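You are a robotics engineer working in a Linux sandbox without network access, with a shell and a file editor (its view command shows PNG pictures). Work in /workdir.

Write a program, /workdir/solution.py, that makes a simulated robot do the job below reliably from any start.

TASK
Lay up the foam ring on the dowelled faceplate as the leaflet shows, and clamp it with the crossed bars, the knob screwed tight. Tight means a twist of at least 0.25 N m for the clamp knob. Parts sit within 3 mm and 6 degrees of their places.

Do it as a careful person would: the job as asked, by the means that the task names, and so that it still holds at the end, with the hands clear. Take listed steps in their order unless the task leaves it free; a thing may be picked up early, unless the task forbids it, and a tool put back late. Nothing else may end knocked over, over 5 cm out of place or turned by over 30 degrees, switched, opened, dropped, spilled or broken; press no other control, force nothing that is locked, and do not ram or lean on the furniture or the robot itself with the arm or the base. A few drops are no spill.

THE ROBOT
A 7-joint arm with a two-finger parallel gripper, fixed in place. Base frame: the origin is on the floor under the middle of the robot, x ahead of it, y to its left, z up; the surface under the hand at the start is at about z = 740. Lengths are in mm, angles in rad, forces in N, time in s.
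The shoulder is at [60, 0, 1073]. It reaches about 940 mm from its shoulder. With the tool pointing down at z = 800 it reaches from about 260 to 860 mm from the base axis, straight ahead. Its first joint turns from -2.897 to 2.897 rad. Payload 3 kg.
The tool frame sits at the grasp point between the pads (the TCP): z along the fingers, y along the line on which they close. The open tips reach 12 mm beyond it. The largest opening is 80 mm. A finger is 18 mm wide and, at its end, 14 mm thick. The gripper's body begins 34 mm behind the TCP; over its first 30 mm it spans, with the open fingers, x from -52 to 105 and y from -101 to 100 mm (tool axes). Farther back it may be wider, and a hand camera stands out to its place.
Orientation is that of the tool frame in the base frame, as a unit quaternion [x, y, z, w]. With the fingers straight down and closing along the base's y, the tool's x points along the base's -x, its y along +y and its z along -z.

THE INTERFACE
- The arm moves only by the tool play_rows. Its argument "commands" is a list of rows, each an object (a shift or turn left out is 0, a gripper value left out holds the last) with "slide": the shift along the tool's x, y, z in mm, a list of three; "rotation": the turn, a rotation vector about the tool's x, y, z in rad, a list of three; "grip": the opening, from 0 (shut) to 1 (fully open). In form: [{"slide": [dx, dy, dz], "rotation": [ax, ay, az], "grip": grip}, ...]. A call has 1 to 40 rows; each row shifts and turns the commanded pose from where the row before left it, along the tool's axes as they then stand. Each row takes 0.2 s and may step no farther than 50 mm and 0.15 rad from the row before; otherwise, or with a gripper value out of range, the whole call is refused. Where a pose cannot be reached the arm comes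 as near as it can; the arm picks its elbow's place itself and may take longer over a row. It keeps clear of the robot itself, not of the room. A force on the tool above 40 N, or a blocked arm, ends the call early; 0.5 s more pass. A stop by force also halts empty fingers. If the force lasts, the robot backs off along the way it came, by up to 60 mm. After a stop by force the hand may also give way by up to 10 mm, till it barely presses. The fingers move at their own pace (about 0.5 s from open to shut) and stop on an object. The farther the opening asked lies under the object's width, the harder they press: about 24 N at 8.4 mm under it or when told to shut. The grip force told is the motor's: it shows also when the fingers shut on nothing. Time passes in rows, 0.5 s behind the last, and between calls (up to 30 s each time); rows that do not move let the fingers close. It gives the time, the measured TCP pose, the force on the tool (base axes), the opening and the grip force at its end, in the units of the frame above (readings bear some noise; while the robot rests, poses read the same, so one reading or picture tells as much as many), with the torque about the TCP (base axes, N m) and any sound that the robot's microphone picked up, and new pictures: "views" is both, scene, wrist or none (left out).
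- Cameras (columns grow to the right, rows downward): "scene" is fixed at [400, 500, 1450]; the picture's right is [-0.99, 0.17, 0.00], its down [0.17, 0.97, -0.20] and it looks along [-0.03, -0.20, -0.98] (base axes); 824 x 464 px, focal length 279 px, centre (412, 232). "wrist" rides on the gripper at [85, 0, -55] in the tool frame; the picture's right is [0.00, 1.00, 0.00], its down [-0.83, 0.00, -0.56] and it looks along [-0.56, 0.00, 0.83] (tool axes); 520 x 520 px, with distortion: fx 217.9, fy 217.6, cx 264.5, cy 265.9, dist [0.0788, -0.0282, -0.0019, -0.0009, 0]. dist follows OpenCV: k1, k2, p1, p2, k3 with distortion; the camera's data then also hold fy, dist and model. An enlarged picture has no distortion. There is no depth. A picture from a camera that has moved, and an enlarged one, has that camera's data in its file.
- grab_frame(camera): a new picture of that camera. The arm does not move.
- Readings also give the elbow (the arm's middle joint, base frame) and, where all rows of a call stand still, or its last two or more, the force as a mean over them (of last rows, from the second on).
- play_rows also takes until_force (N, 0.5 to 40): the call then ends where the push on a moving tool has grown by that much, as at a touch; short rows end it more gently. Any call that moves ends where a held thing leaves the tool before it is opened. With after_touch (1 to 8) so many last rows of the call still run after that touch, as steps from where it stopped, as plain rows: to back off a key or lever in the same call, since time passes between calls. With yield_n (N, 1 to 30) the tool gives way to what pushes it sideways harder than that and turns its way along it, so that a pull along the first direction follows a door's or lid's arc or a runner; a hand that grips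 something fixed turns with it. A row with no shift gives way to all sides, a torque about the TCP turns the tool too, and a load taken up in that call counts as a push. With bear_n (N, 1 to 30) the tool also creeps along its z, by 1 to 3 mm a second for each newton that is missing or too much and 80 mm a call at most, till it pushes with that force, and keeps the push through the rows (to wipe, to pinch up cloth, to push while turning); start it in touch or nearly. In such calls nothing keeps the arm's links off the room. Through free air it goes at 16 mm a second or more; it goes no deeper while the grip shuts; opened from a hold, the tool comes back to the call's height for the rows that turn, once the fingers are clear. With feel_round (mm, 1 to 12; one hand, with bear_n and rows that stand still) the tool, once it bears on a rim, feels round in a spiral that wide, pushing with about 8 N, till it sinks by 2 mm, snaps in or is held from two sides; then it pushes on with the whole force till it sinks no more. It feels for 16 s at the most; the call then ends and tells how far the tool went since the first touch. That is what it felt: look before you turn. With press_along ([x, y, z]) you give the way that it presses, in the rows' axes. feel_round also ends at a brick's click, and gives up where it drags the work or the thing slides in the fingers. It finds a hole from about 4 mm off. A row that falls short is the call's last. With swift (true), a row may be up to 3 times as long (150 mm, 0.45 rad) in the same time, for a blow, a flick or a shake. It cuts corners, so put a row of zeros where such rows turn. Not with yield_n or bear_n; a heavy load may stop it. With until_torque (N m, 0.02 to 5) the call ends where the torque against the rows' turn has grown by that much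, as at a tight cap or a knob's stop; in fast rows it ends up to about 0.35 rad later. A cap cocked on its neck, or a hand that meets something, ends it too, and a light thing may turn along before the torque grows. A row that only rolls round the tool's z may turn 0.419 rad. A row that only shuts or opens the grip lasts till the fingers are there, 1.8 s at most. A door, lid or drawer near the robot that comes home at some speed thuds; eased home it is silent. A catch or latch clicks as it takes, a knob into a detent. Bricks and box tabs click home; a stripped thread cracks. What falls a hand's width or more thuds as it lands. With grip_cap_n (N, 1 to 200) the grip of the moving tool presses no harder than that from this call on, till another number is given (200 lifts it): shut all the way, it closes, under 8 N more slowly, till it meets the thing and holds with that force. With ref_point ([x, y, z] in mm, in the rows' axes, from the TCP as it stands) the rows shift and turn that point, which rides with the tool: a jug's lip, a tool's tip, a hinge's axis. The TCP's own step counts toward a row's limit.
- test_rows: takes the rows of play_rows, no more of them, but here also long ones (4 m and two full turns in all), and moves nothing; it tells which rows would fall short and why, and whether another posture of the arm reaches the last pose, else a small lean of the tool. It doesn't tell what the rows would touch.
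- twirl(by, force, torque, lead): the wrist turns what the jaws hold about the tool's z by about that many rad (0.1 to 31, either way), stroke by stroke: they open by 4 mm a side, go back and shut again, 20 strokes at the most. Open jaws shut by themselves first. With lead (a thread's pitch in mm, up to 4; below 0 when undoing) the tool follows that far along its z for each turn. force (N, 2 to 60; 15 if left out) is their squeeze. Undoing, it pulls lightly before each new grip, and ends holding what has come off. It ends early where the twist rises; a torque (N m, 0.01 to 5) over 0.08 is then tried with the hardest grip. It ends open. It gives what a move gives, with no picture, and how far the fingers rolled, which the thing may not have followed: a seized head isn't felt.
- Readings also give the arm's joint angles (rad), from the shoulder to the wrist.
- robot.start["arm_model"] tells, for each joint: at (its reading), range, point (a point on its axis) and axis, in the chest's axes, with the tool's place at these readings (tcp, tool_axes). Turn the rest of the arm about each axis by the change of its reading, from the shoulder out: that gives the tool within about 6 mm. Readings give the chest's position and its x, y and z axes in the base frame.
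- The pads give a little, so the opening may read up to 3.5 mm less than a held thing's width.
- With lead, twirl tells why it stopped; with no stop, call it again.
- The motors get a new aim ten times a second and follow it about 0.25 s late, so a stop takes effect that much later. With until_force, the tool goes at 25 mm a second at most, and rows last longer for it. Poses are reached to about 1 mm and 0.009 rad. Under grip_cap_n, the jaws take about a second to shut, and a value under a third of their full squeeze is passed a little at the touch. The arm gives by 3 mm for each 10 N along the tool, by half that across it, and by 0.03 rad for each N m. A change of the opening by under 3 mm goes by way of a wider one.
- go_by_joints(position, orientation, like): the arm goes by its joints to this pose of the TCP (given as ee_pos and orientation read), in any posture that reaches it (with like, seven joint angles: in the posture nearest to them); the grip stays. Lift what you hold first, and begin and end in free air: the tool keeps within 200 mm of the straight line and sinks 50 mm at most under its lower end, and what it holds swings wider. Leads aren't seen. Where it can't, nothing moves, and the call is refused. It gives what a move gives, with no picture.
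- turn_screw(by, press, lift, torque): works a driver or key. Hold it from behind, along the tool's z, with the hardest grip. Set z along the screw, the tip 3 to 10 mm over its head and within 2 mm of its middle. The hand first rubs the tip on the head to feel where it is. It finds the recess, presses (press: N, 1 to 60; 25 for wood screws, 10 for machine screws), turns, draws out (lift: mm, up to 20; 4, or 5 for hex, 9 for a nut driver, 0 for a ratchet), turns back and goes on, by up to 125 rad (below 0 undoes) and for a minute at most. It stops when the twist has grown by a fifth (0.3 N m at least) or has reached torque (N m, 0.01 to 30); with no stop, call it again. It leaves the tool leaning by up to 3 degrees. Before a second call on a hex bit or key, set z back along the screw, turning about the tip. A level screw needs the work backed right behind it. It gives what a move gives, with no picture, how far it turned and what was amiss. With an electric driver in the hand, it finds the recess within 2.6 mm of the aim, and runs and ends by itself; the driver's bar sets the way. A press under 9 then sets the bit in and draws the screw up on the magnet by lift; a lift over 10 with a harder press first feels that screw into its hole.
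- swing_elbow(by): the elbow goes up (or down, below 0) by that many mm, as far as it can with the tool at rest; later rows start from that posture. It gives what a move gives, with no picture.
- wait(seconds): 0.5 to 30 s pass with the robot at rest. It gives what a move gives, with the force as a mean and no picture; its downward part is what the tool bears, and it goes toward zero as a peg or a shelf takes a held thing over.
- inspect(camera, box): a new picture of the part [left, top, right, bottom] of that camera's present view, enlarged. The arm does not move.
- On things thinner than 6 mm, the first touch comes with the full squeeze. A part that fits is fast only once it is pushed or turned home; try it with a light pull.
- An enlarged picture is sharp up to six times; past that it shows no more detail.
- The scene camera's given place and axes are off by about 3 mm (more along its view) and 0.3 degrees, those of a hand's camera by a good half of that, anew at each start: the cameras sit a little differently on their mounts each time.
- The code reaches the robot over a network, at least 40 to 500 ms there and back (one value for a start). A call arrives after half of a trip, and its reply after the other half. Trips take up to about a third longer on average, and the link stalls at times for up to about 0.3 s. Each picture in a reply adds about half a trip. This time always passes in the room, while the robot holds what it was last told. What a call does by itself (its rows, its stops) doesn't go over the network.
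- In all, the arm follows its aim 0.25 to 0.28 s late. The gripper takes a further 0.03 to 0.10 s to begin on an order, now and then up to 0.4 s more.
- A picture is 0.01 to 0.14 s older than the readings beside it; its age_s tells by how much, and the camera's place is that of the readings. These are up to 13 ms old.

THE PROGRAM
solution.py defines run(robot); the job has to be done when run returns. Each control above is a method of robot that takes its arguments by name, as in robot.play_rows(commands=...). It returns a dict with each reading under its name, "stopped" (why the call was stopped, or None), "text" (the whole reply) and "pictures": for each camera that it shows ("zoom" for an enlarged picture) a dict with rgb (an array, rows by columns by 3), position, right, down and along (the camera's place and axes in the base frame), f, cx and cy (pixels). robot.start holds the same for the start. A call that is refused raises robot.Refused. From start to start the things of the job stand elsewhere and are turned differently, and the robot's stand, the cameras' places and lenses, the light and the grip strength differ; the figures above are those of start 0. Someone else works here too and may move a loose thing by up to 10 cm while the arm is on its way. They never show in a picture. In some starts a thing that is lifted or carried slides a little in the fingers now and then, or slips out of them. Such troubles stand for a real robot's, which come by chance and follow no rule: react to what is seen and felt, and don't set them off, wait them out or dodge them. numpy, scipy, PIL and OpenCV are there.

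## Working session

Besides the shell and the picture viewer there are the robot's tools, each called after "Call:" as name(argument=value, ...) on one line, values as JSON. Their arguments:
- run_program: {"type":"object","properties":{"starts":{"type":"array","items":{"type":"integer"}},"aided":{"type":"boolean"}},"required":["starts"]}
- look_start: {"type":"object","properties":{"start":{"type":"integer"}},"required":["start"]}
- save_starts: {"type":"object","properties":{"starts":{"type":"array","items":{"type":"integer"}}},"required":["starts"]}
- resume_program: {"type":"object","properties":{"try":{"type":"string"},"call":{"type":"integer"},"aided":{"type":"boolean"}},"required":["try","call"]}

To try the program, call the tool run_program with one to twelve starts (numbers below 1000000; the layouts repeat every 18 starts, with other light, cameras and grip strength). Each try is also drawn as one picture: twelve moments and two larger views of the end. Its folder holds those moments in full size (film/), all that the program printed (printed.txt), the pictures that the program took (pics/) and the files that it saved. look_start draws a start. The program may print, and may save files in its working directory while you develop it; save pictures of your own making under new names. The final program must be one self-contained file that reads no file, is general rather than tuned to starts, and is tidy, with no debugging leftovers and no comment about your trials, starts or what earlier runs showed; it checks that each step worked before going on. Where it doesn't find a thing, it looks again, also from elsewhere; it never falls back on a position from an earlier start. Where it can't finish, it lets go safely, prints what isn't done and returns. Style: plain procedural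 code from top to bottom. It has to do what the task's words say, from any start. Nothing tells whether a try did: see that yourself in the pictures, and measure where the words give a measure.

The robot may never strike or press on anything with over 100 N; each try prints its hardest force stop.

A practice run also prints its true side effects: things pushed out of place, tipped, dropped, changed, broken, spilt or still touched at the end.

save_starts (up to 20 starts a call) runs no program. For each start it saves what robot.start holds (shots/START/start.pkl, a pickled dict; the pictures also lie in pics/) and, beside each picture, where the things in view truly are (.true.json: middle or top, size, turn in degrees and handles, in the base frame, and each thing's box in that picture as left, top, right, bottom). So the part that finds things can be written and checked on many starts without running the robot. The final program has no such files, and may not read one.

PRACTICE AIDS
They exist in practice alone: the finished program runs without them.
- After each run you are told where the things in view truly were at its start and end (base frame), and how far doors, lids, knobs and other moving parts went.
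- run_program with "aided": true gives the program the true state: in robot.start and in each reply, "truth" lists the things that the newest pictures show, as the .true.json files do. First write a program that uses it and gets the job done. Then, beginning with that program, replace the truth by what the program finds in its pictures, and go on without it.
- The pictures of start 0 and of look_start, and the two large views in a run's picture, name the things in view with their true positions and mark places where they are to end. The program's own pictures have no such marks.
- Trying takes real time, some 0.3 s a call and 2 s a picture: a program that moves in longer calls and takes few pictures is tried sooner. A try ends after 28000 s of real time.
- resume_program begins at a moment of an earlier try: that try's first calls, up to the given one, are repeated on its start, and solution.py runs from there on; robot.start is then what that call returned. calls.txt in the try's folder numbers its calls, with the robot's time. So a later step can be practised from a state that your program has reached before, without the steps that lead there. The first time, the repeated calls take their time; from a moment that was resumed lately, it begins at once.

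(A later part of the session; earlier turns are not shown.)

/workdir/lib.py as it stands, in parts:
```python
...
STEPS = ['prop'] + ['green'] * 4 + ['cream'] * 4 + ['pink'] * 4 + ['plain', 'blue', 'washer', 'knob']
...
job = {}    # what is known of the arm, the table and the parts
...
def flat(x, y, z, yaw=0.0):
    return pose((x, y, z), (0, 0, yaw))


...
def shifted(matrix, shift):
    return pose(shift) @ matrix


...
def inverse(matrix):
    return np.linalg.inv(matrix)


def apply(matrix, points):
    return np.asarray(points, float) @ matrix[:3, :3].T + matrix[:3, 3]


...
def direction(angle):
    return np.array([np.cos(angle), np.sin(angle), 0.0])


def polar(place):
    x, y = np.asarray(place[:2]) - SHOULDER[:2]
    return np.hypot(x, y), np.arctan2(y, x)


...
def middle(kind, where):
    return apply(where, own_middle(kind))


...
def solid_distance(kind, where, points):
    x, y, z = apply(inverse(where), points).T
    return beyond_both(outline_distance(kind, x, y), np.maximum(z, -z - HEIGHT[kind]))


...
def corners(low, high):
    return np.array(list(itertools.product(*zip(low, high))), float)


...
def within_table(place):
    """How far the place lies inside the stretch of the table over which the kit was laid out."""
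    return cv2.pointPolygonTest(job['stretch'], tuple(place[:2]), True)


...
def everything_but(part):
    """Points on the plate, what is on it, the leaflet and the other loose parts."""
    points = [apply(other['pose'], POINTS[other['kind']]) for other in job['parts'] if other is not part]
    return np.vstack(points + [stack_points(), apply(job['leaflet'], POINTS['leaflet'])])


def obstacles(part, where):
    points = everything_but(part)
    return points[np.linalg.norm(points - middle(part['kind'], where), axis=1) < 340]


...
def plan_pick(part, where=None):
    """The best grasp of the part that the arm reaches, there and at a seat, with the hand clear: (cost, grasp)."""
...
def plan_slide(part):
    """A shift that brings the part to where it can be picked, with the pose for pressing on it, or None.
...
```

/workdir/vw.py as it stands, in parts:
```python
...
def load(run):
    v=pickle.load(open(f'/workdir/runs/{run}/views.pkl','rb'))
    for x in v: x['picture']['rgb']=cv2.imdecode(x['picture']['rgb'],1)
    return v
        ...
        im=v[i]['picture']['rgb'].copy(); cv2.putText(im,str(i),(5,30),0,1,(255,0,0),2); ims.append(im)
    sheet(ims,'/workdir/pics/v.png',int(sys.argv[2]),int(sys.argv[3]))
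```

```bash
cd /workdir; cat src/d_plate.py; cat src/debug.py; cat mk.sh mkdrop.sh ev.sh; grep -n "def within_table" -A8 src/*.py
```

```text
# ---------------------------------------------------------------- the faceplate and the table

def plate_guesses(view):
    grid = make_grid((300, 0), 800, 6.0)
    near = grid[np.hypot(*(grid - (500, 0)).transpose(2, 0, 1)) < 600][None, ::5]
    colour = colour_map(view, 'plate', grey_of(view, near))
    top = job['table'] + PLATE_HEIGHT
    return [guess for guess in outline_guesses(view, 'plate', colour, grid, top - 8, top)
            if 300 < polar(guess[:3, 3])[0] < 750]


def plate_stand(plate, turn, pitch, distance, aside):
    """The pose for looking at the plate with the wrist turned and pitched so, from that far off and that far aside."""
    tool = tool_down((0, 0, 0), polar(plate[:3, 3])[1] + turn, pitch)
    focus = CAMERA_PLACE + np.array([aside, -0.15 * distance, distance]) @ CAMERA_AXES
    return shifted(tool, plate[:3, 3] + 70 * UP - apply(tool, focus))


def fit_plate(view, guess):
    """Fits the plate by its rim, and then its turn by the dowels' tips."""
    rim = fit_shape(view, 'rim', guess, (30, 30, 10, 0, 0, 0), WIDE_SPANS)[0]
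    shade = view['log'][..., 1]
    turns = np.radians(np.arange(-45, 45, 0.5))
    tips = np.array([apply(rim @ flat(0, 0, 0, turn), np.c_[DOWELS, np.full(8, DOWEL_HEIGHT)]) for turn in turns])
    light = cv2.GaussianBlur(shade, (0, 0), 4) - cv2.GaussianBlur(shade, (0, 0), 9)
    score = np.minimum(sample(light, project(view, tips)[0]), 0.15).sum(1)
    fits = [fit_shape(view, 'plate', rim @ flat(0, 0, 0, turns[index]), (3, 3, 4, 0.01, 0.01, 0.05), FINE_SPANS)
            for index in best_places(score, 4, -9, 7)]
    where = max(fits, key=lambda fit: fit[1])[0]
    return where, edges_met(view, 'tips', where)


def calibrate(views, fits):
    """Solves for the plate's pose and the camera's seat on its mount, from views all round the plate."""
    first = flat(*fits[0][:3, 3], yaw_of(fits[0]))
    values = np.zeros(10)
    for span in (2.0, 1.2, 0.8):
        matches = [match_edges(view, EDGES['plate'], fit, span) for view, fit in zip(views, fits)]

        def misfit(v):
            plate, mount = first @ flat(*v[:4]), pose(v[4:7], v[7:])
            return np.concatenate([edge_misfit(view, match, plate, view['given'] @ mount)
                                   for view, match in zip(views, matches)])

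        for _ in range(4):
            values = robust_solve(misfit, values, np.array([20, 20, 20, 0.1, 1.5, 1.5, 2, 0.002, 0.002, 0.002]))
    job['plate'], job['mount'] = first @ flat(*values[:4]), pose(values[4:7], values[7:])
    job['table'] = job['plate'][2, 3] - PLATE_HEIGHT
    for view in views:
        view['camera'] = view['given'] @ job['mount']
    return min(edges_met(view, 'tips', job['plate']) for view in views)


def measure_plate(guess):
    views, fits = [], []
    for stand in PLATE_STANDS:
        go_to(plate_stand(guess, *stand), opening=80)
        view = take_view(surroundings('plate', guess, 20))
        where, met = fit_plate(view, guess)
        if met > 0.5:
            views.append(view)
            fits.append(where)
            guess = flat(*where[:3, 3], yaw_of(where))
        elif not views:
            return False
    if len(views) < 5 or calibrate(views, fits) < 0.5:
        return False
    ring = arc_edge(job['plate'][:3, 3], PLATE_RADIUS + 25, 200)[None, :, :2]
    job['grey'] = np.median([grey_of(view, ring) for view in views], axis=0)
    return True


def look_over(place, height):
    """A wide picture of the table round this place, from about that height."""
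    radius, azimuth = polar(place)
    tool = np.clip(radius - 0.25 * height + 70, 400, 660) * direction(azimuth) + SHOULDER
    go_to(tool_down((*tool[:2], job['table'] + height - 70), azimuth, 0.2), opening=80)
    return take_view()


def locate_plate():
    """Finds the plate in the scene camera's picture, or else by looking round with the hand's camera."""
    for azimuth in (None, 0.0, 0.8, -0.8, None):
        if azimuth is None:
            view = make_view(job['robot'].grab_frame(camera='scene')['pictures']['scene'], False)
        else:
            view = look_over(SHOULDER + 500 * direction(azimuth), 430)
        if any(measure_plate(guess) for guess in plate_guesses(view)[:2]):
            return True
    return False


def follow_plate():
    """Looks whether the plate is where it was, and measures it anew if not. Tells whether its place is known."""
    before = job['plate']
    view = look_over(before[:3, 3], 330)
    if edges_met(view, 'plate', before) > 0.5:
        return True
    fits = [fit_shape(view, 'rim', shifted(before, (x, y, 0)), (30, 30, 0, 0, 0, 0), WIDE_SPANS)
            for x, y in itertools.product(range(-120, 121, 20), repeat=2)]
    if not measure_plate(max(fits, key=lambda fit: fit[1])[0]):
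        return False
    turned = [job['plate'] @ flat(0, 0, 0, quarter * np.pi / 2) for quarter in range(4)]
    job['plate'] = min(turned, key=lambda plate: angle_between(plate, before))
    return True


def update_kind(view, kind, centre, half):
    eye, known = eye_of(view), [part for part in job['parts'] if part['kind'] == kind]
    for where in find_parts(view, kind, centre, half, is_lost(kind)):
        same = next((part for part in known if overlap(kind, part['pose'], where)), None)
        if same is None:
            job['parts'].append(dict(kind=kind, failures=0, pose=where, seen_from=eye))
        elif is_plain_upright(kind, same['pose']) or edges_met(view, kind, where) > edges_met(view, kind, same['pose']):
            same.update(pose=where, seen_from=eye)
    for part in known:
        points = apply(part['pose'], EDGES[kind][:, :3])
        in_sight = sample(view['free'], project(view, points)[0][None]).mean() > 0.85
        gone = not looks_right(view, kind, colour_map(view, kind, job['grey']), part['pose'], 0.5)
        if part['seen_from'] is not eye and in_sight and (gone or edges_met(view, kind, part['pose']) < 0.3):
            forget(part)


def update_parts(view, centre, half):
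    """Brings the list of loose parts up to date with what this picture shows round the centre."""
    for kind in kinds_left():
        was_lost = is_lost(kind)
        update_kind(view, kind, centre, half)
        if is_lost(kind) and not was_lost:
            update_kind(view, kind, centre, half)


def survey(enough):
    """Looks over the table, from high up and then from nearer, till enough() holds."""
    places = [(90, 0, 420), (90, 400, 420), (90, -400, 420)]
    places += [(ahead, side, 300) for ahead in (200, -40) for side in (0, 270, -270, 520, -520)]
    for ahead, side, height in places:
        place = apply(job['plate'], (ahead, side, 0))
        view = look_over(place, height)
        if job['leaflet'] is None and side == 0:
            find_leaflet(view)
        update_parts(view, place, 0.95 * height)
        if enough():
            return True
    return False




# ---- development hooks
import pickle as _pickle, time as _time, sys as _sys, copy as _copy
np.set_printoptions(precision=2, suppress=True, linewidth=200)
_views, _log, _calls = [], [], [0]
def _say(*a):
    _log.append('%4d %6.1f ' % (_calls[0], job['reading']['t']) + ' '.join(str(x) for x in a))
def _state():
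    s = {k: job[k] for k in job if k not in ('robot', 'reading', 'parts')}
    s['parts'] = [{k: p[k] for k in p if k != 'view'} for p in job['parts']]
    return _copy.deepcopy(s)
_make_view = make_view
def make_view(picture, on_hand):
    view = _make_view(picture, on_hand)
    view['n'] = len(_views)
    _views.append(dict(picture=dict(picture), on_hand=on_hand, reading={k: job['reading'][k] for k in ('t', 'ee_pos', 'orientation', 'opening')},
                       job=_state(), call=_calls[0], fits=[], by=_sys._getframe(2).f_code.co_name))
    _views[-1]['picture']['rgb'] = cv2.imencode('.png', picture['rgb'])[1]
    _say('VIEW', view['n'], _views[-1]['by'])
    return view
_fit_shape = fit_shape
def fit_shape(view, kind, guess, *a, **k):
    where, met = _fit_shape(view, kind, guess, *a, **k)
    by = _sys._getframe(1).f_code.co_name
    if by == 'fit_lying':
        by = _sys._getframe(2).f_code.co_name
    if by not in ('find_parts', 'tilted_guesses', 'fallen_fits', 'fit_plate', 'follow_plate', 'seen_on_pins', 'reach_knob', '<listcomp>', '<genexpr>') and not (by == 'fit_held' and len(a[1]) < 5):
        _views[view['n']]['fits'].append((kind, guess, where, met))
        d = inverse(guess @ pose(own_middle(kind))) @ where @ pose(own_middle(kind))
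        _say('  fit', by, kind, 'met %.2f' % met, d[:3, 3], np.degrees(turn_of(d)), 'at', middle(kind, where))
    return where, met
def _wrap(name, show):
    f = globals()[name]
    def g(*a, **k):
        r = f(*a, **k)
        t = show(r, *a, **k)
        if t is not None:
            _say(name, t)
        return r
    globals()[name] = g
def _err(target):
    t = tool_now()
    return 'z %.1f err %s rot %s F %s' % (t[2, 3], t[:3, 3] - target[:3, 3], 1000 * turn_of(t @ inverse(target)), job['reading']['force'])
_wrap('creep', lambda r, target, *a: '%s %s' % (r, _err(target)))
_wrap('follow', lambda r, path, *a, **k: None if r or 'changed by as much' in str(job['reading']['stopped']) else 'SHORT %s | %s' % (_err(path[-1]), str(job['reading']['stopped'])[:50]))
_wrap('set_grip', lambda r, o: '%.1f -> %.1f' % (o, r))
_wrap('pick', lambda r, part, grasp: '%s %s lean %.2f turn %.2f r %.0f' % (part['kind'], r is not None, lean_of(grasp), wrist_turn(part['pose'] @ grasp), polar((part['pose'] @ grasp)[:3, 3])[0]))
_wrap('slide', lambda r, part, shift, tool: '%s %s lean %.2f' % (part['kind'], shift, lean_of(tool)))
_wrap('do_step', lambda r, kind: '%s %s ==========' % (kind, r))
_wrap('update_parts', lambda r, *a: 'missing %s n %d' % (missing_kinds(), len(job['parts'])))
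_wrap('calibrate', lambda r, *a: 'met %.2f plate %s yaw %.2f mount %s %s' % (r, job['plate'][:3, 3], np.degrees(yaw_of(job['plate'])), job['mount'][:3, 3], 1000 * turn_of(job['mount'])))
_wrap('lower_onto_pins', lambda r, kind, tool, o: '%s %s depth %.1f %s' % (r, kind, tool[2, 3] + entry_height(kind) - tool_now()[2, 3], _err(tool)))
def _held(r, view, kind, held):
    if r is None: return 'NONE'
    _views[view['n']]['held'] = (kind, held, r)
    d = r @ inverse(held)
    if apart(kind, r, held) > 3:
        _views[view['n']]['fits'] = [(kind, None, tool_now() @ r, 0)]
        return 'SLID %s shift %s turn %s met %.2f' % (kind, d[:3, 3], np.degrees(turn_of(d)), edges_met(dict(view, solids=[]), kind, tool_now() @ r))
_wrap('fit_held', _held)
_wrap('is_seated', lambda r, *a: None if r else 'NOT SEATED')
_wrap('seen_on_seat', lambda r, *a: None if r else 'UNSEEN')
_wrap('seen_on_pins', lambda r, *a: 'FELL %s' % r)
_wrap('stand_up', lambda r, part: 'STAND UP tilt %.2f %s' % (tilt_of(part['kind'], part['pose']), r) if is_toppled(part['kind'], part['pose']) else None)
_wrap('tip_over', lambda r, part: 'TIP %s' % r)
_wrap('turn_over', lambda r, part: 'TURN OVER %s' % r)
_wrap('plan_moving', lambda r, *a: 'MOVING %s' % (r is not None))
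_wrap('first_hold', lambda r, *a: 'misjudged %s' % job['misjudged'])
_wrap('find_parts', lambda r, view, kind, c, h, fallen: 'FALLEN %s %s' % (kind, [(middle(kind, w), round(float(tilt_of(kind, w)), 2), round(float(edges_met(view, kind, w)), 2)) for w in r]) if fallen and not _views[view['n']]['fits'].extend((kind, w, w, 0) for w in r) else None)
_wrap('pull_outward', lambda r, kind, where, along, aside, p: 'PULL %s z %.0f aside %.2f' % (r, where[2, 3], aside))
_wrap('drag_outward', lambda r, where, aside, p: 'DRAG aside %.2f' % aside)
_wrap('settle', lambda r, *a: 'SETTLE %s' % r)
_wrap('stands_on_stud', lambda r, held: 'STUD %s' % r)
_wrap('put_back', lambda r, *a: 'PUT BACK')
_wrap('look_closely', lambda r, p: None if r else 'GONE ' + p['kind'])
_wrap('plate_in_place', lambda r, p: None if r else 'PLATE GONE')
_untwist = untwist
def untwist(lowest):
    before = job['reading']['joint angles']
    _untwist(lowest)
    _say('UNTWIST', bool(job['carried']), before, '->', job['reading']['joint angles'], job['reading']['stopped'])
_states = []
_do_step = do_step
def do_step(kind):
    _states.append((_calls[0], kind, _state()))
    return _do_step(kind)
_DROP, _STOP = [], 99
_go_to = go_to
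def go_to(target, hanging=15.0, opening=None):
    if job.get('carried') and _DROP and _DROP[0][0] == job['carried'][0]['kind'] and _sys._getframe(1).f_code.co_name == 'bring_onto_pins':
        share = _DROP.pop(0)[1]
        top = at_height(job['aim'], travel_height(hanging))
        follow([top])
        if share:
            path = level_path(job['aim'], at_height(target, top[2, 3]))
            follow(path[:max(1, int(share * len(path)))])
        set_grip(70)
        job['robot'].wait(seconds=1); _say('DROPPED at', tool_now()[:3, 3])
        return False
    return _go_to(target, hanging, opening)
_steps_left = steps_left
_do_step2 = do_step
def do_step(kind):
    return len(job['placed']) < _STOP and _do_step2(kind)
_RESUME = None
if _RESUME:
    def look_round():
        _calls[0], _, state = _pickle.loads(_RESUME)
        job.update(state)
        for p in job['parts']: p.setdefault('seen_from', p['pose'][:3, 3] + 300 * UP)
        return True
class _Robot:
    def __init__(self, robot):
        self._r, self.start, self.Refused = robot, robot.start, robot.Refused
    def __getattr__(self, name):
        def call(**k):
            r = getattr(self._r, name)(**k)
            _calls[0] += 1
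            if 'feel_round' in k:
                _say('FEEL', repr(r['text']))
            if name == 'wait':
                _say('WAIT', job['reading']['ee_pos'], r['ee_pos'], job['reading']['joint angles'], r['joint angles'])
            if name == 'twirl':
                _say(name, k, {x: r[x] for x in r if x in ('ee_pos', 'force', 'ft_torque', 'opening', 'stopped', 'heard', 'strokes', 'fingers rolled')}, '')
            elif r.get('heard'):
                _say('HEARD', r['heard'])
            return r
        return call
_run = run
def run(robot):
    t0 = _time.process_time()
    try:
        _run(_Robot(robot))
    finally:
        _pickle.dump(_views, open('views.pkl', 'wb'))
        _pickle.dump(_states, open('states.pkl', 'wb'))
        open('log.txt', 'w').write('\n'.join(_log) + '\n')
        print('cpu', round(_time.process_time() - t0), 'views', len(_views), 'placed', len(job['placed']))
_FIRST = None
if _FIRST:
    _look_round = look_round
    def look_round():
        r = _look_round()
        STEPS.remove(_FIRST); STEPS.insert(0, _FIRST)
        return r
    class _Done(Exception): pass
    _bring = bring_onto_pins
    def bring_onto_pins(kind, held, seat):
        if not _DROP:
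            print('recovered all', kind, lean_of(held)); put_back(*job['carried']); raise _Done()
        return _bring(kind, held, seat)
    _run2 = run
    def run(robot):
        try: _run2(robot)
        except _Done: pass
cd /workdir/src; cat a_kit.py b_arm.py c_vision.py d_plate.py e_plan.py > ../lib.py
[ -f f_act.py ] && cat f_act.py >> ../lib.py
cat ../lib.py debug.py > ../solution.py
sh /workdir/mk.sh; sed -i "s/^_DROP, _STOP = .*/_DROP, _STOP = $1, $2/" /workdir/solution.py; grep -n "^_DROP, " /workdir/solution.py
for d in "$@"; do echo "== $d $(tail -1 /workdir/runs/$d/printed.txt)"; grep -E "UNTWIST|SLID|DROPPED|MOVING|STAND|FALLEN|FELL|UNSEEN|SETTLE|NONE|NOT SEATED|PUT BACK|GONE|SHORT|HEARD|slide |lower_onto_pins False|do_step .* False" /workdir/runs/$d/log.txt | cut -c1-${W:-170} | head -${N:-14}; done
src/a_kit.py:373:def within_table(place):
src/a_kit.py-374-    """How far the place lies inside the stretch of the table over which the kit was laid out."""
src/a_kit.py-375-    return cv2.pointPolygonTest(job['stretch'], tuple(place[:2]), True)
src/a_kit.py-376-
src/a_kit.py-377-
```

```bash
cd /workdir; cat simplan.py; cat off.py; sed -n 140,200p src/a_kit.py; sed -n 320,377p src/a_kit.py; nproc; free -g
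```

```text
import pickle,sys,time,numpy as np
from lib import *
L=pickle.load(open('layouts.pkl','rb'))
def sim(plate,parts):
    job.update(table=740.,plate=plate,leaflet=plate@flat(285,0,-21),placed=[],parts=[dict(kind=k,pose=p,failures=0) for k,p in parts])
    points = apply(inverse(job['leaflet']), everything_but(None))
    low, high = points.min(0), points.max(0) * (0, 1, 0)
    job['stretch'] = cv2.convexHull(apply(job['leaflet'], corners(low, high))[:, :2].astype(np.float32))
    log=[]
    for kind in STEPS:
        c=[p for p in job['parts'] if p['kind']==kind]
        if not c: log.append('?'+kind); continue
        plans=[(plan_pick(p),p) for p in c]
        ok=[x for x in plans if x[0][1] is not None]
        if not ok:
            p=c[0]; s=plan_slide(p)
            if s is None: log.append(f'FAIL {kind} r={polar(middle(kind,p["pose"]))[0]:.0f}'); forget(p); continue
            log.append(f'slide {kind} r={polar(middle(kind,p["pose"]))[0]:.0f} d={np.linalg.norm(s[0]):.0f} lean={lean_of(s[1]):.1f}')
            p['pose']=shifted(p['pose'],s[0]); ok=[(plan_pick(p),p)]
        (cost,g),p=max(ok,key=lambda x:x[0][0])
        if cost>2.5: log.append(f'{kind} c={cost:.1f} l={lean_of(g):.2f} room={hand_clearance(p["pose"]@g,grip_width(kind)+13,obstacles(p,p["pose"])):.0f}')
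        job['placed'].append((kind,seat_for(kind,p['pose'],g))); forget(p)
    return log
if __name__=='__main__':
  for i,(plate,parts) in enumerate(L):
    t=time.time(); log=sim(plate,parts); print(i,f'{time.time()-t:.0f}s','; '.join(log))
import vw, numpy as np, lib
from lib import *
np.set_printoptions(precision=2, suppress=True, linewidth=200)
def view_of(x):
    job['mirages']=[]; job.update(x['job']); job['reading']=x['reading']
    return make_view(x['picture'],x['on_hand'])
def draw(x,view,fits,scale=2):
    im=cv2.resize(x['picture']['rgb'],None,fx=scale,fy=scale,interpolation=cv2.INTER_CUBIC)
    for kind,where in fits:
        e=open_edges(view,kind,where); m=match_edges(view,e,where,1.0)
        if m is None: continue
        p=project(view,apply(where,e[m['seen'],:3]))[0]
        for q,a in zip(p,m['agrees']): cv2.circle(im,tuple(np.round(((q+0.5)*scale-0.5)*16).astype(int)),20,(0,255,0) if a else (255,0,0),-1,cv2.LINE_AA,4)
    return im
    upright = pose(turn=-lean) @ tool
    neutral = polar(tool[:3, 3])[1] + np.mean(YAW_RANGE)
    yaw = np.arctan2(-upright[1, 0], -upright[0, 0])
    return lean, neutral + (yaw - neutral + np.pi) % (2 * np.pi) - np.pi


def wrist_turn(tool):
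    return lean_and_yaw(tool)[1] - polar(tool[:3, 3])[1]


def wrist_strain(tool):
    return abs(wrist_turn(tool) - np.mean(YAW_RANGE))


def wrist_of(tool):
    """The middle of the wrist, and that of the forearm's end, which stands out beside it."""
    behind = tool[:3, 3] - 207.0 * tool[:3, 2]
    inward = SHOULDER - behind - (SHOULDER - behind) @ tool[:3, 2] * tool[:3, 2]
    x, y, _ = inward @ tool[:3, :3] / np.linalg.norm(inward)
    return apply(tool, [(88 * x, 88 * y, -207), (88 * x - 85 * y, 88 * y + 85 * x, -207)])


def in_reach(tool, spare=0.0):
    return (WRIST_NEAR + spare < np.linalg.norm(wrist_of(tool)[0] - SHOULDER) < WRIST_FAR - spare
            and YAW_RANGE[0] + spare / 100 < wrist_turn(tool) < YAW_RANGE[1] - spare / 100)


# ---------------------------------------------------------------- shapes

def own_middle(kind):
    """The middle of the part's top face, in its own frame."""
    return np.array([0.92 * (SEGMENTS[kind][0] + RING_INNER) / 2 if kind in SEGMENTS else 0.0, 0.0, 0.0])


def middle(kind, where):
    return apply(where, own_middle(kind))


def beyond_both(a, b):
    """Signed distance from a corner whose two faces lie at the signed distances a and b."""
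    return np.hypot(np.maximum(a, 0), np.maximum(b, 0)) + np.minimum(np.maximum(a, b), 0)


def outline_distance(kind, x, y):
    """Signed distance from the part's outline as seen from above, in its own frame."""
    if kind in SEGMENTS:
        radius = np.hypot(x, y)
        a, b = np.maximum(radius - SEGMENTS[kind][0], RING_INNER - radius), (np.abs(y) - x) * np.sqrt(0.5)
    elif kind in BARS:
        a, b = np.abs(x) - BAR_HALF_LENGTH, np.abs(y) - BAR_HALF_WIDTH
    else:
        return np.hypot(x, y) - ROUNDS.get(kind, PLATE_RADIUS)
    return beyond_both(a, b)


def solid_distance(kind, where, points):
    x, y, z = apply(inverse(where), points).T
    return beyond_both(outline_distance(kind, x, y), np.maximum(z, -z - HEIGHT[kind]))


def arc_edge(centre, radius, count, span=np.pi, outward=1, cap=1):
def is_toppled(kind, where):
    return tilt_of(kind, where) > (0.3 if kind in ROUNDS else 0.7)


def is_upside_down(kind, where):
    return tilt_of(kind, where) > 2.2


def above_table(kind, where):
    return apply(where, POINTS[kind])[:, 2].min() - job['table']


def is_plain_upright(kind, where):
    return tilt_of(kind, where) < 0.01 and above_table(kind, where) < 1


def is_over_plate(place, margin):
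    return np.linalg.norm(place[:2] - job['plate'][:2, 3]) < PLATE_RADIUS + margin


def placed_parts():
    return [(kind, job['plate'] @ seat) for kind, seat in job['placed']]


def solids_near(place, but=None):
    """The plate, the parts on it and the loose parts round this place, as (kind, pose)."""
    solids = [(part['kind'], part['pose']) for part in job['parts'] if part is not but]
    solids += placed_parts() + [('plate', job['plate'])]
    return [(kind, where) for kind, where in solids if solid_distance(kind, where, [place])[0] < 130]


def steps_left():
    return STEPS[len(job['placed']):]


def kinds_left():
    return list(dict.fromkeys(steps_left()))


def missing_kinds():
    found = [part['kind'] for part in job['parts']]
    return [kind for kind in kinds_left() if found.count(kind) < steps_left().count(kind)]


def is_lost(kind):
    """Tells whether the part that is due has been found once and is now missing."""
    return job['stretch'] is not None and kind == steps_left()[0] and kind in missing_kinds()


def forget(part):
    job['parts'] = [other for other in job['parts'] if other is not part]


def within_table(place):
    """How far the place lies inside the stretch of the table over which the kit was laid out."""
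    return cv2.pointPolygonTest(job['stretch'], tuple(place[:2]), True)


2
               total        used        free      shared  buff/cache   available
Mem:               3           0           3           0           0           3
Swap:              0           0           0
```

```bash
cd /workdir; cat runs/055_start158/calls.txt | awk '{t=$2; d=t-p; if (d>6) print $0, "dt", d; p=t}'; ls runs/055_start158/pics | grep png | tr '\n' ' '
```

```text
16 34.1 s play_rows dt 6.9
20 47.3 s play_rows dt 7.2
39 85.0 s play_rows dt 8.8
139 254.4 s play_rows dt 8.8
161 334.2 s play_rows dt 6.4
163 344.7 s play_rows dt 10.2
000_scene.png 000_wrist.png 001_scene.png 003_zoom.png 006_zoom.png 008_zoom.png 011_zoom.png 013_zoom.png 016_zoom.png 018_zoom.png 021_zoom.png 024_zoom.png 027_zoom.png 030_zoom.png 036_zoom.png 040_zoom.png 056_zoom.png 060_zoom.png 066_zoom.png 070_zoom.png 090_zoom.png 093_zoom.png 099_zoom.png 103_zoom.png 113_zoom.png 117_zoom.png 122_zoom.png 126_zoom.png 136_zoom.png 139_zoom.png 145_zoom.png 149_zoom.png 160_zoom.png 163_zoom.png 166_zoom.png 188_zoom.png 191_zoom.png 195_zoom.png 197_zoom.png 203_zoom.png 206_zoom.png 218_zoom.png 221_zoom.png 226_zoom.png 230_zoom.png 244_zoom.png 248_zoom.png 253_zoom.png 256_zoom.png 266_zoom.png 
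```

```bash
cd /workdir; sh mkdrop.sh "[]" 9
```

```text
1948:_DROP, _STOP = [], 9
```

Call:
run_program(starts=[158])

```text
start 158: the program ran to its end; ended at 392 s after 222 calls; force stops 0; side effects: none; picture: runs/056_start158/film.png
truly, at the start (base frame, mm): green foam segment middle [332.0, 441.0, 752.0], turned 8.0 degrees; green foam segment middle [635.0, 586.0, 752.0], turned 14.0 degrees; green foam segment middle [372.0, -192.0, 752.0], turned 172.0 degrees; green foam segment middle [523.0, 77.0, 752.0], turned -179.0 degrees; cream foam segment middle [349.0, 541.0, 752.0], turned 2.0 degrees; cream foam segment middle [442.0, 790.0, 752.0], turned 11.0 degrees; cream foam segment middle [346.0, 71.0, 752.0], turned -167.0 degrees; cream foam segment middle [535.0, -10.0, 752.0], turned 179.0 degrees; pink foam segment middle [346.0, 625.0, 752.0], turned 4.0 degrees; pink foam segment middle [545.0, 476.0, 752.0], turned -9.0 degrees; pink foam segment middle [357.0, -31.0, 752.0], turned -172.0 degrees; pink foam segment middle [598.0, -104.0, 752.0], turned 169.0 degrees; centre prop middle [674.0, 1.0, 777.0], turned 117.0 degrees; plain clamp bar middle [474.0, 694.0, 750.0], turned -1.0 degrees; blue clamp bar middle [598.0, -241.0, 750.0], turned -148.0 degrees; thick washer middle [602.0, 201.0, 745.0], turned -126.0 degrees
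truly, at the end (base frame, mm): green foam segment middle [365.0, 205.0, 774.0], turned 135.0 degrees; green foam segment middle [365.0, 315.0, 774.0], turned 46.0 degrees; green foam segment middle [474.0, 315.0, 774.0], turned -44.0 degrees; green foam segment middle [475.0, 205.0, 774.0], turned -135.0 degrees; cream foam segment middle [420.0, 335.0, 799.0], turned -1.0 degrees; cream foam segment middle [420.0, 184.0, 799.0], turned -180.0 degrees; cream foam segment middle [495.0, 260.0, 799.0], turned -90.0 degrees; cream foam segment middle [346.0, 260.0, 799.0], turned 90.0 degrees; pink foam segment middle [346.0, 625.0, 752.0], turned 4.0 degrees; pink foam segment middle [545.0, 476.0, 752.0], turned -9.0 degrees; pink foam segment middle [357.0, -31.0, 752.0], turned -172.0 degrees; pink foam segment middle [598.0, -104.0, 752.0], turned 169.0 degrees; centre prop middle [420.0, 260.0, 799.0], turned -154.0 degrees; plain clamp bar middle [474.0, 694.0, 750.0], turned -1.0 degrees; blue clamp bar middle [598.0, -241.0, 750.0], turned -148.0 degrees; thick washer middle [602.0, 201.0, 745.0], turned -126.0 degrees
Not done: pink, pink, pink, pink, plain, blue, washer, knob
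cpu 19 views 49 placed 9
```

```bash
cd /workdir; N=40 bash ev.sh 056_start158; grep -n "pick \|slide\|do_step" runs/056_start158/log.txt | cut -c1-160
```

```text
== 056_start158 cpu 19 views 49 placed 9
  94  172.1 find_parts FALLEN green [(array([ 372.22, -194.89,  765.1 ]), 0.0, 0.96), (array([588.78, 143.72, 765.1 ]), 0.0, 0.95)]
  94  172.1 look_closely GONE green
26:  28   60.1 pick prop True lean 0.00 turn 0.19 r 614
40:  41   89.5 do_step prop True ==========
52:  50  104.6 pick green True lean 0.12 turn -0.29 r 803
71:  67  127.7 do_step green True ==========
82:  75  140.2 pick green True lean 0.00 turn -0.90 r 525
98:  89  162.4 do_step green True ==========
105:  94  172.1 pick green False lean 0.00 turn 0.01 r 480
116: 101  196.4 pick green True lean 0.00 turn 2.44 r 514
131: 115  216.8 do_step green True ==========
142: 123  233.8 pick green True lean 0.00 turn 0.43 r 370
156: 135  254.0 do_step green True ==========
167: 143  268.0 pick cream True lean 0.40 turn 2.74 r 848
181: 155  289.4 do_step cream True ==========
192: 163  301.8 pick cream True lean 0.00 turn 0.16 r 307
209: 178  323.1 do_step cream True ==========
220: 186  336.3 pick cream True lean 0.00 turn 3.02 r 464
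237: 201  359.1 do_step cream True ==========
248: 209  372.7 pick cream True lean 0.00 turn -1.05 r 621
262: 221  390.1 do_step cream True ==========
```

```bash
cd /workdir; cat > mont.py <<'E'
import sys,cv2,numpy as np
run,n,size=sys.argv[1],int(sys.argv[2]),int(sys.argv[3])
ims=[]
for k in sys.argv[4:]:
    im=cv2.imread(f'runs/{run}/pics/{int(k):03d}_zoom.png'); h,w=im.shape[:2]; s=size/max(h,w)
    im=cv2.resize(im,None,fx=s,fy=s,interpolation=cv2.INTER_AREA); c=np.zeros((size,size,3),np.uint8); c[:im.shape[0],:im.shape[1]]=im[:size,:size]
    cv2.putText(c,k,(5,18),0,0.6,(0,255,255),2); ims.append(c)
while len(ims)%n: ims.append(0*ims[0])
cv2.imwrite('pics/v.png',np.vstack([np.hstack(ims[i:i+n]) for i in range(0,len(ims),n)]))
E
python3 mont.py 055_start158 5 300 24 27 139 145 149 160 163 166 188 191 195 197 203 206 218
```

```text
(no output)
```

View /workdir/pics/v.png

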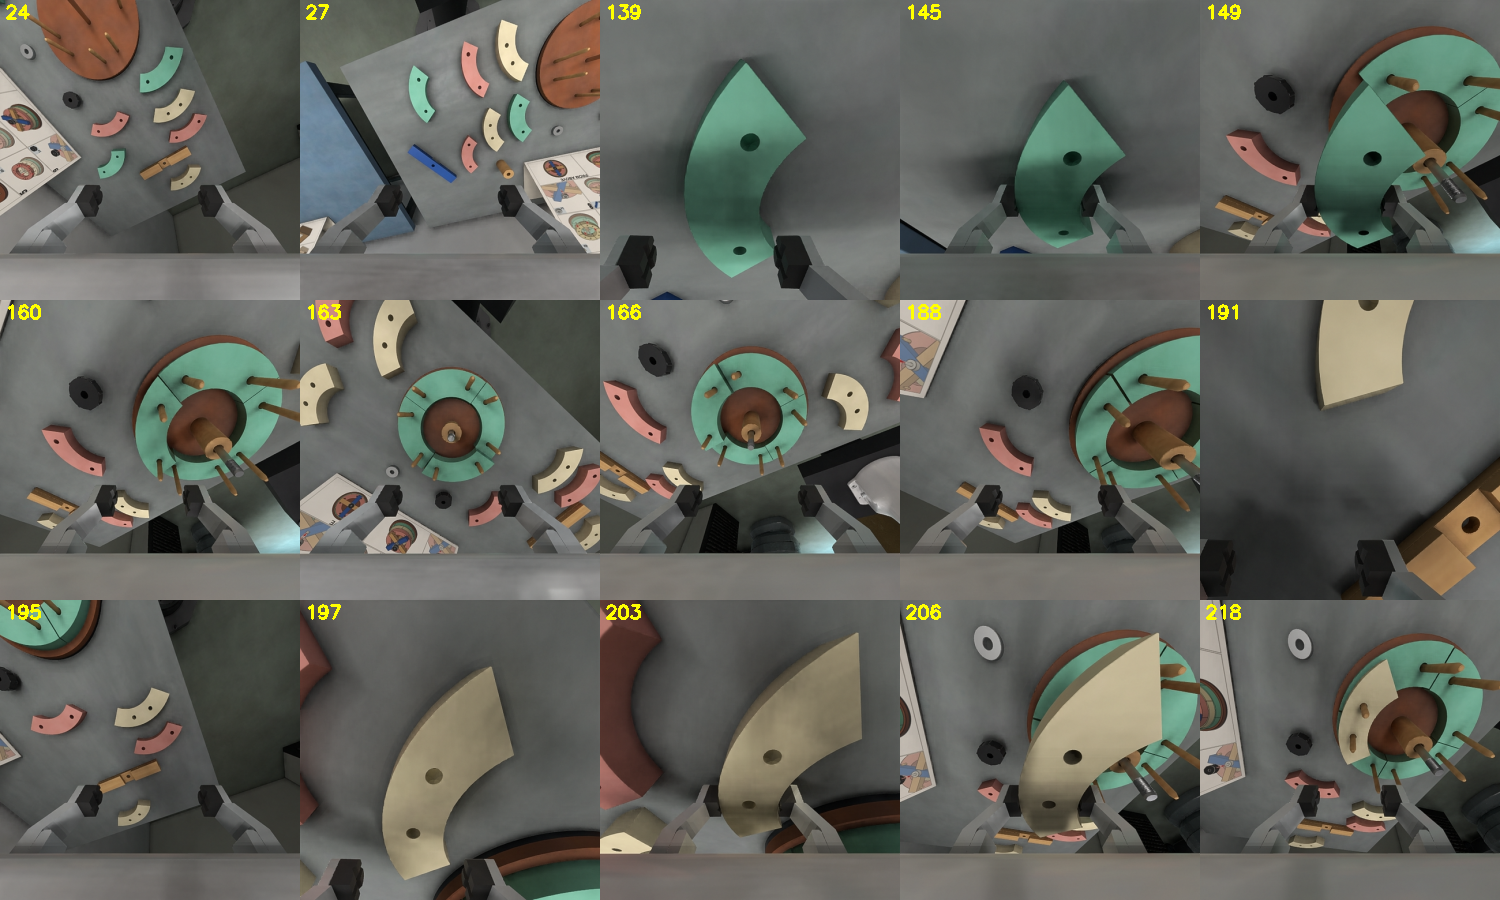

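```bash
cd /workdir; cp final_v3.py solution.py; cat > expo.py <<'E'
import pickle,sys,time,numpy as np
from lib import *
L=pickle.load(open('layouts.pkl','rb'))
rng=np.random.default_rng(0)
tot=bad=0; cases=[]
for i,(plate,parts) in enumerate(L):
    job.update(table=740.,plate=plate,leaflet=plate@flat(285,0,-21),placed=[],blocked=[],parts=[dict(kind=k,pose=p,failures=0) for k,p in parts])
    points = apply(inverse(job['leaflet']), everything_but(None))
    low, high = points.min(0), points.max(0) * (0, 1, 0)
    job['stretch'] = cv2.convexHull(apply(job['leaflet'], corners(low, high))[:, :2].astype(np.float32))
    allp=list(job['parts']); n=b=0; out=[]
    for p in allp:
        kind=p['kind']; p0=p['pose']
        job['parts']=[q for q in allp if STEPS.index(q['kind'])>=STEPS.index(kind)]
        ok=0;nb=0
        for a in np.arange(12)*np.pi/6:
            d=rng.uniform(60,100)
            p['pose']=shifted(p0,d*direction(a)); m=middle(kind,p['pose'])
            if within_table(m)<-70 or solid_distance(kind,p['pose'],obstacles(p,p['pose'])).min(initial=99)<3: continue
            ok+=1
            if polar(m)[0]<790: continue
            if plan_pick(p)[1] is None and plan_slide(p) is None:
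                nb+=1; out.append(f'{kind}:{polar(m)[0]:.0f}'); cases.append((i,allp.index(p) if 0 else [q is p for q in allp].index(True),p['pose']))
        p['pose']=p0
        if ok: n+=1; b+=nb/ok
    tot+=n; bad+=b
    print(i,n,round(b,2),out,flush=True)
print(bad/tot); pickle.dump(cases,open('farcases.pkl','wb'))
E
time timeout 560 python3 expo.py
```

```text
0 16 0.48 ['prop:805', 'plain:917', 'plain:957', 'plain:920', 'plain:909']
1 16 0.0 []
2 16 0.4 ['pink:932', 'pink:942', 'pink:922', 'pink:911']
3 16 0.58 ['pink:906', 'pink:916', 'pink:931', 'pink:927', 'pink:928', 'plain:935']
4 16 0.55 ['cream:952', 'cream:957', 'cream:975', 'cream:958', 'cream:908', 'cream:908']
5 16 0.43 ['cream:917', 'cream:905', 'pink:913', 'pink:908']
6 16 0.25 ['green:937', 'green:925']
7 16 0.44 ['cream:901', 'cream:906', 'cream:928', 'plain:916', 'plain:906']
8 16 0.75 ['cream:905', 'cream:944', 'plain:913', 'plain:961', 'plain:959', 'plain:955', 'plain:934', 'plain:889']
9 16 0.63 ['blue:929', 'blue:932', 'blue:914', 'blue:941', 'washer:831', 'washer:849', 'washer:840']
10 16 0.14 ['prop:889']
11 16 0.33 ['plain:938', 'plain:930', 'plain:894', 'plain:894']
12 16 0.62 ['pink:936', 'pink:905', 'pink:901', 'pink:922', 'pink:929']
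13 16 0.0 []
14 16 0.56 ['cream:916', 'cream:948', 'cream:964', 'cream:944', 'cream:927']
15 16 0.3 ['cream:914', 'cream:909', 'cream:905']
16 16 0.64 ['cream:908', 'plain:947', 'plain:959', 'plain:933', 'plain:907', 'plain:896', 'plain:939']
17 16 0.09 ['washer:799']
0.025000125260541926
real	0m51.516s
user	0m51.619s
sys	0m0.032s
```

```bash
cd /workdir; for s in 150 151 152 153 154 155 156 157 159 160 161; do echo $s $(tail -1 runs/055_start$s/calls.txt) $(ls runs/055_start$s/pics | grep -c zoom.png) $(grep -c twirl runs/055_start$s/calls.txt) $(grep -c go_by runs/055_start$s/calls.txt); done; ls runs/055_start156/pics | grep zoom.png | sed 's/_zoom.png//' | tr '\n' ' '
```

```text
150 429 863.9 s play_rows 81 3 1
151 412 836.3 s play_rows 84 3 1
152 436 857.3 s play_rows 84 3 0
153 495 1022.7 s play_rows 100 3 0
154 400 805.1 s play_rows 81 3 1
155 439 873.0 s play_rows 91 3 1
156 778 1649.2 s play_rows 124 3 4
157 496 1000.8 s play_rows 104 3 2
159 423 865.3 s play_rows 79 3 0
160 459 1158.0 s play_rows 95 3 2
161 459 919.0 s play_rows 89 3 1
003 009 011 014 016 019 021 024 027 030 033 039 043 056 060 066 070 083 086 089 092 097 101 115 119 124 128 143 147 152 161 164 166 169 171 176 180 190 193 195 217 220 225 229 241 245 247 252 255 265 268 273 277 287 290 296 299 313 317 319 341 345 350 353 364 367 372 375 385 388 393 396 408 411 416 419 434 437 442 445 455 457 462 467 477 479 484 487 489 508 530 551 576 578 580 582 588 593 595 612 632 655 682 684 686 689 694 697 699 717 736 754 781 783 785 787 792 795 814 816 821 824 830 839 
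```

View /workdir/runs/055_start156/film.png

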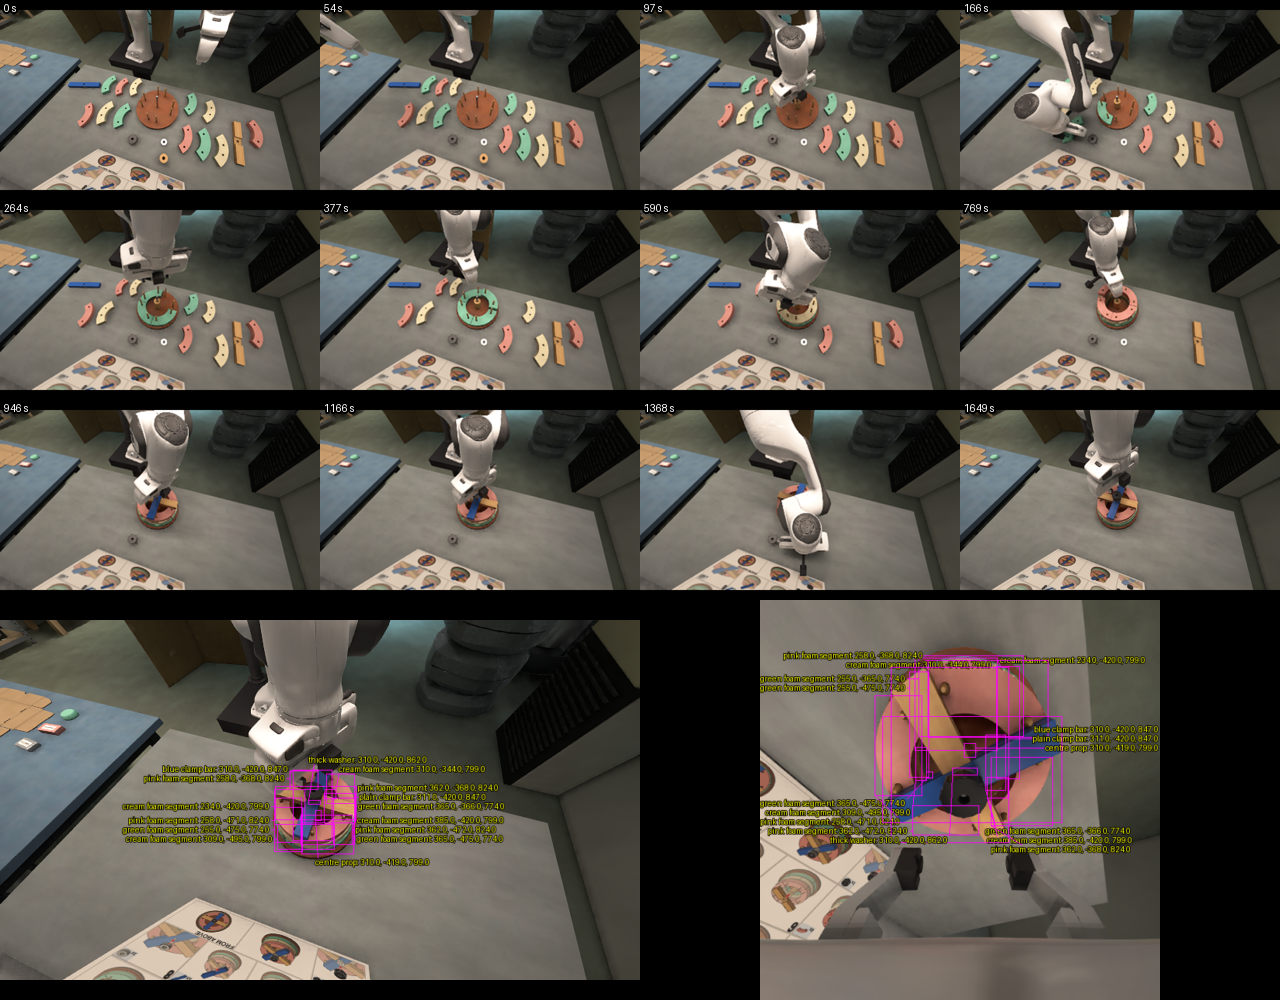

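```bash
cd /workdir; python3 mont.py 055_start156 5 320 479 484 487 489 508 530 551 576 582 588 593 595 612 689 694 697 699 787 792 795; sed -n 425,520p runs/055_start156/calls.txt | tr '\n' ';'
```

```text
425 854.5 s play_rows;426 856.0 s play_rows;427 856.4 s inspect;428 864.5 s play_rows;429 864.9 s inspect;430 867.3 s play_rows;431 869.6 s play_rows;432 871.0 s play_rows;433 872.9 s play_rows;434 873.3 s inspect;435 876.0 s play_rows;436 881.8 s play_rows;437 882.1 s inspect;438 884.5 s play_rows;439 885.0 s inspect;440 887.3 s play_rows;441 888.7 s play_rows;442 889.8 s play_rows;443 891.0 s play_rows;444 892.0 s play_rows;445 894.1 s play_rows;446 895.6 s play_rows;447 896.9 s play_rows;448 898.5 s play_rows;449 900.0 s play_rows;450 901.7 s play_rows;451 903.0 s play_rows;452 904.5 s play_rows;453 905.8 s play_rows;454 907.3 s play_rows;455 909.0 s play_rows;456 910.5 s play_rows;457 911.0 s inspect;458 913.5 s play_rows;459 914.9 s play_rows;460 916.0 s play_rows;461 917.1 s play_rows;462 918.2 s play_rows;463 920.7 s play_rows;464 922.1 s play_rows;465 923.6 s play_rows;466 925.4 s play_rows;467 926.8 s play_rows;468 928.3 s play_rows;469 929.9 s play_rows;470 931.2 s play_rows;471 932.5 s play_rows;472 934.4 s play_rows;473 935.8 s play_rows;474 937.3 s play_rows;475 938.9 s play_rows;476 940.4 s play_rows;477 942.1 s play_rows;478 943.7 s play_rows;479 944.1 s inspect;480 946.4 s play_rows;481 947.7 s play_rows;482 948.9 s play_rows;483 951.1 s play_rows;484 952.3 s play_rows;485 953.7 s play_rows;486 955.0 s play_rows;487 956.2 s play_rows;488 957.8 s play_rows;489 959.7 s play_rows;490 961.3 s play_rows;491 962.6 s play_rows;492 964.0 s play_rows;493 965.5 s play_rows;494 967.0 s play_rows;495 968.4 s play_rows;496 969.8 s play_rows;497 971.5 s play_rows;498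 973.0 s play_rows;499 973.3 s inspect;500 975.6 s play_rows;501 977.0 s play_rows;502 978.0 s play_rows;503 980.1 s play_rows;504 981.5 s play_rows;505 982.8 s play_rows;506 984.3 s play_rows;507 985.9 s play_rows;508 987.1 s play_rows;509 988.6 s play_rows;510 990.1 s play_rows;511 991.7 s play_rows;512 993.0 s play_rows;513 994.7 s play_rows;514 996.4 s play_rows;515 1002.6 s play_rows;516 1005.2 s play_rows;517 1008.5 s play_rows;518 1009.8 s play_rows;519 1011.2 s play_rows;520 1012.8 s play_rows;
```

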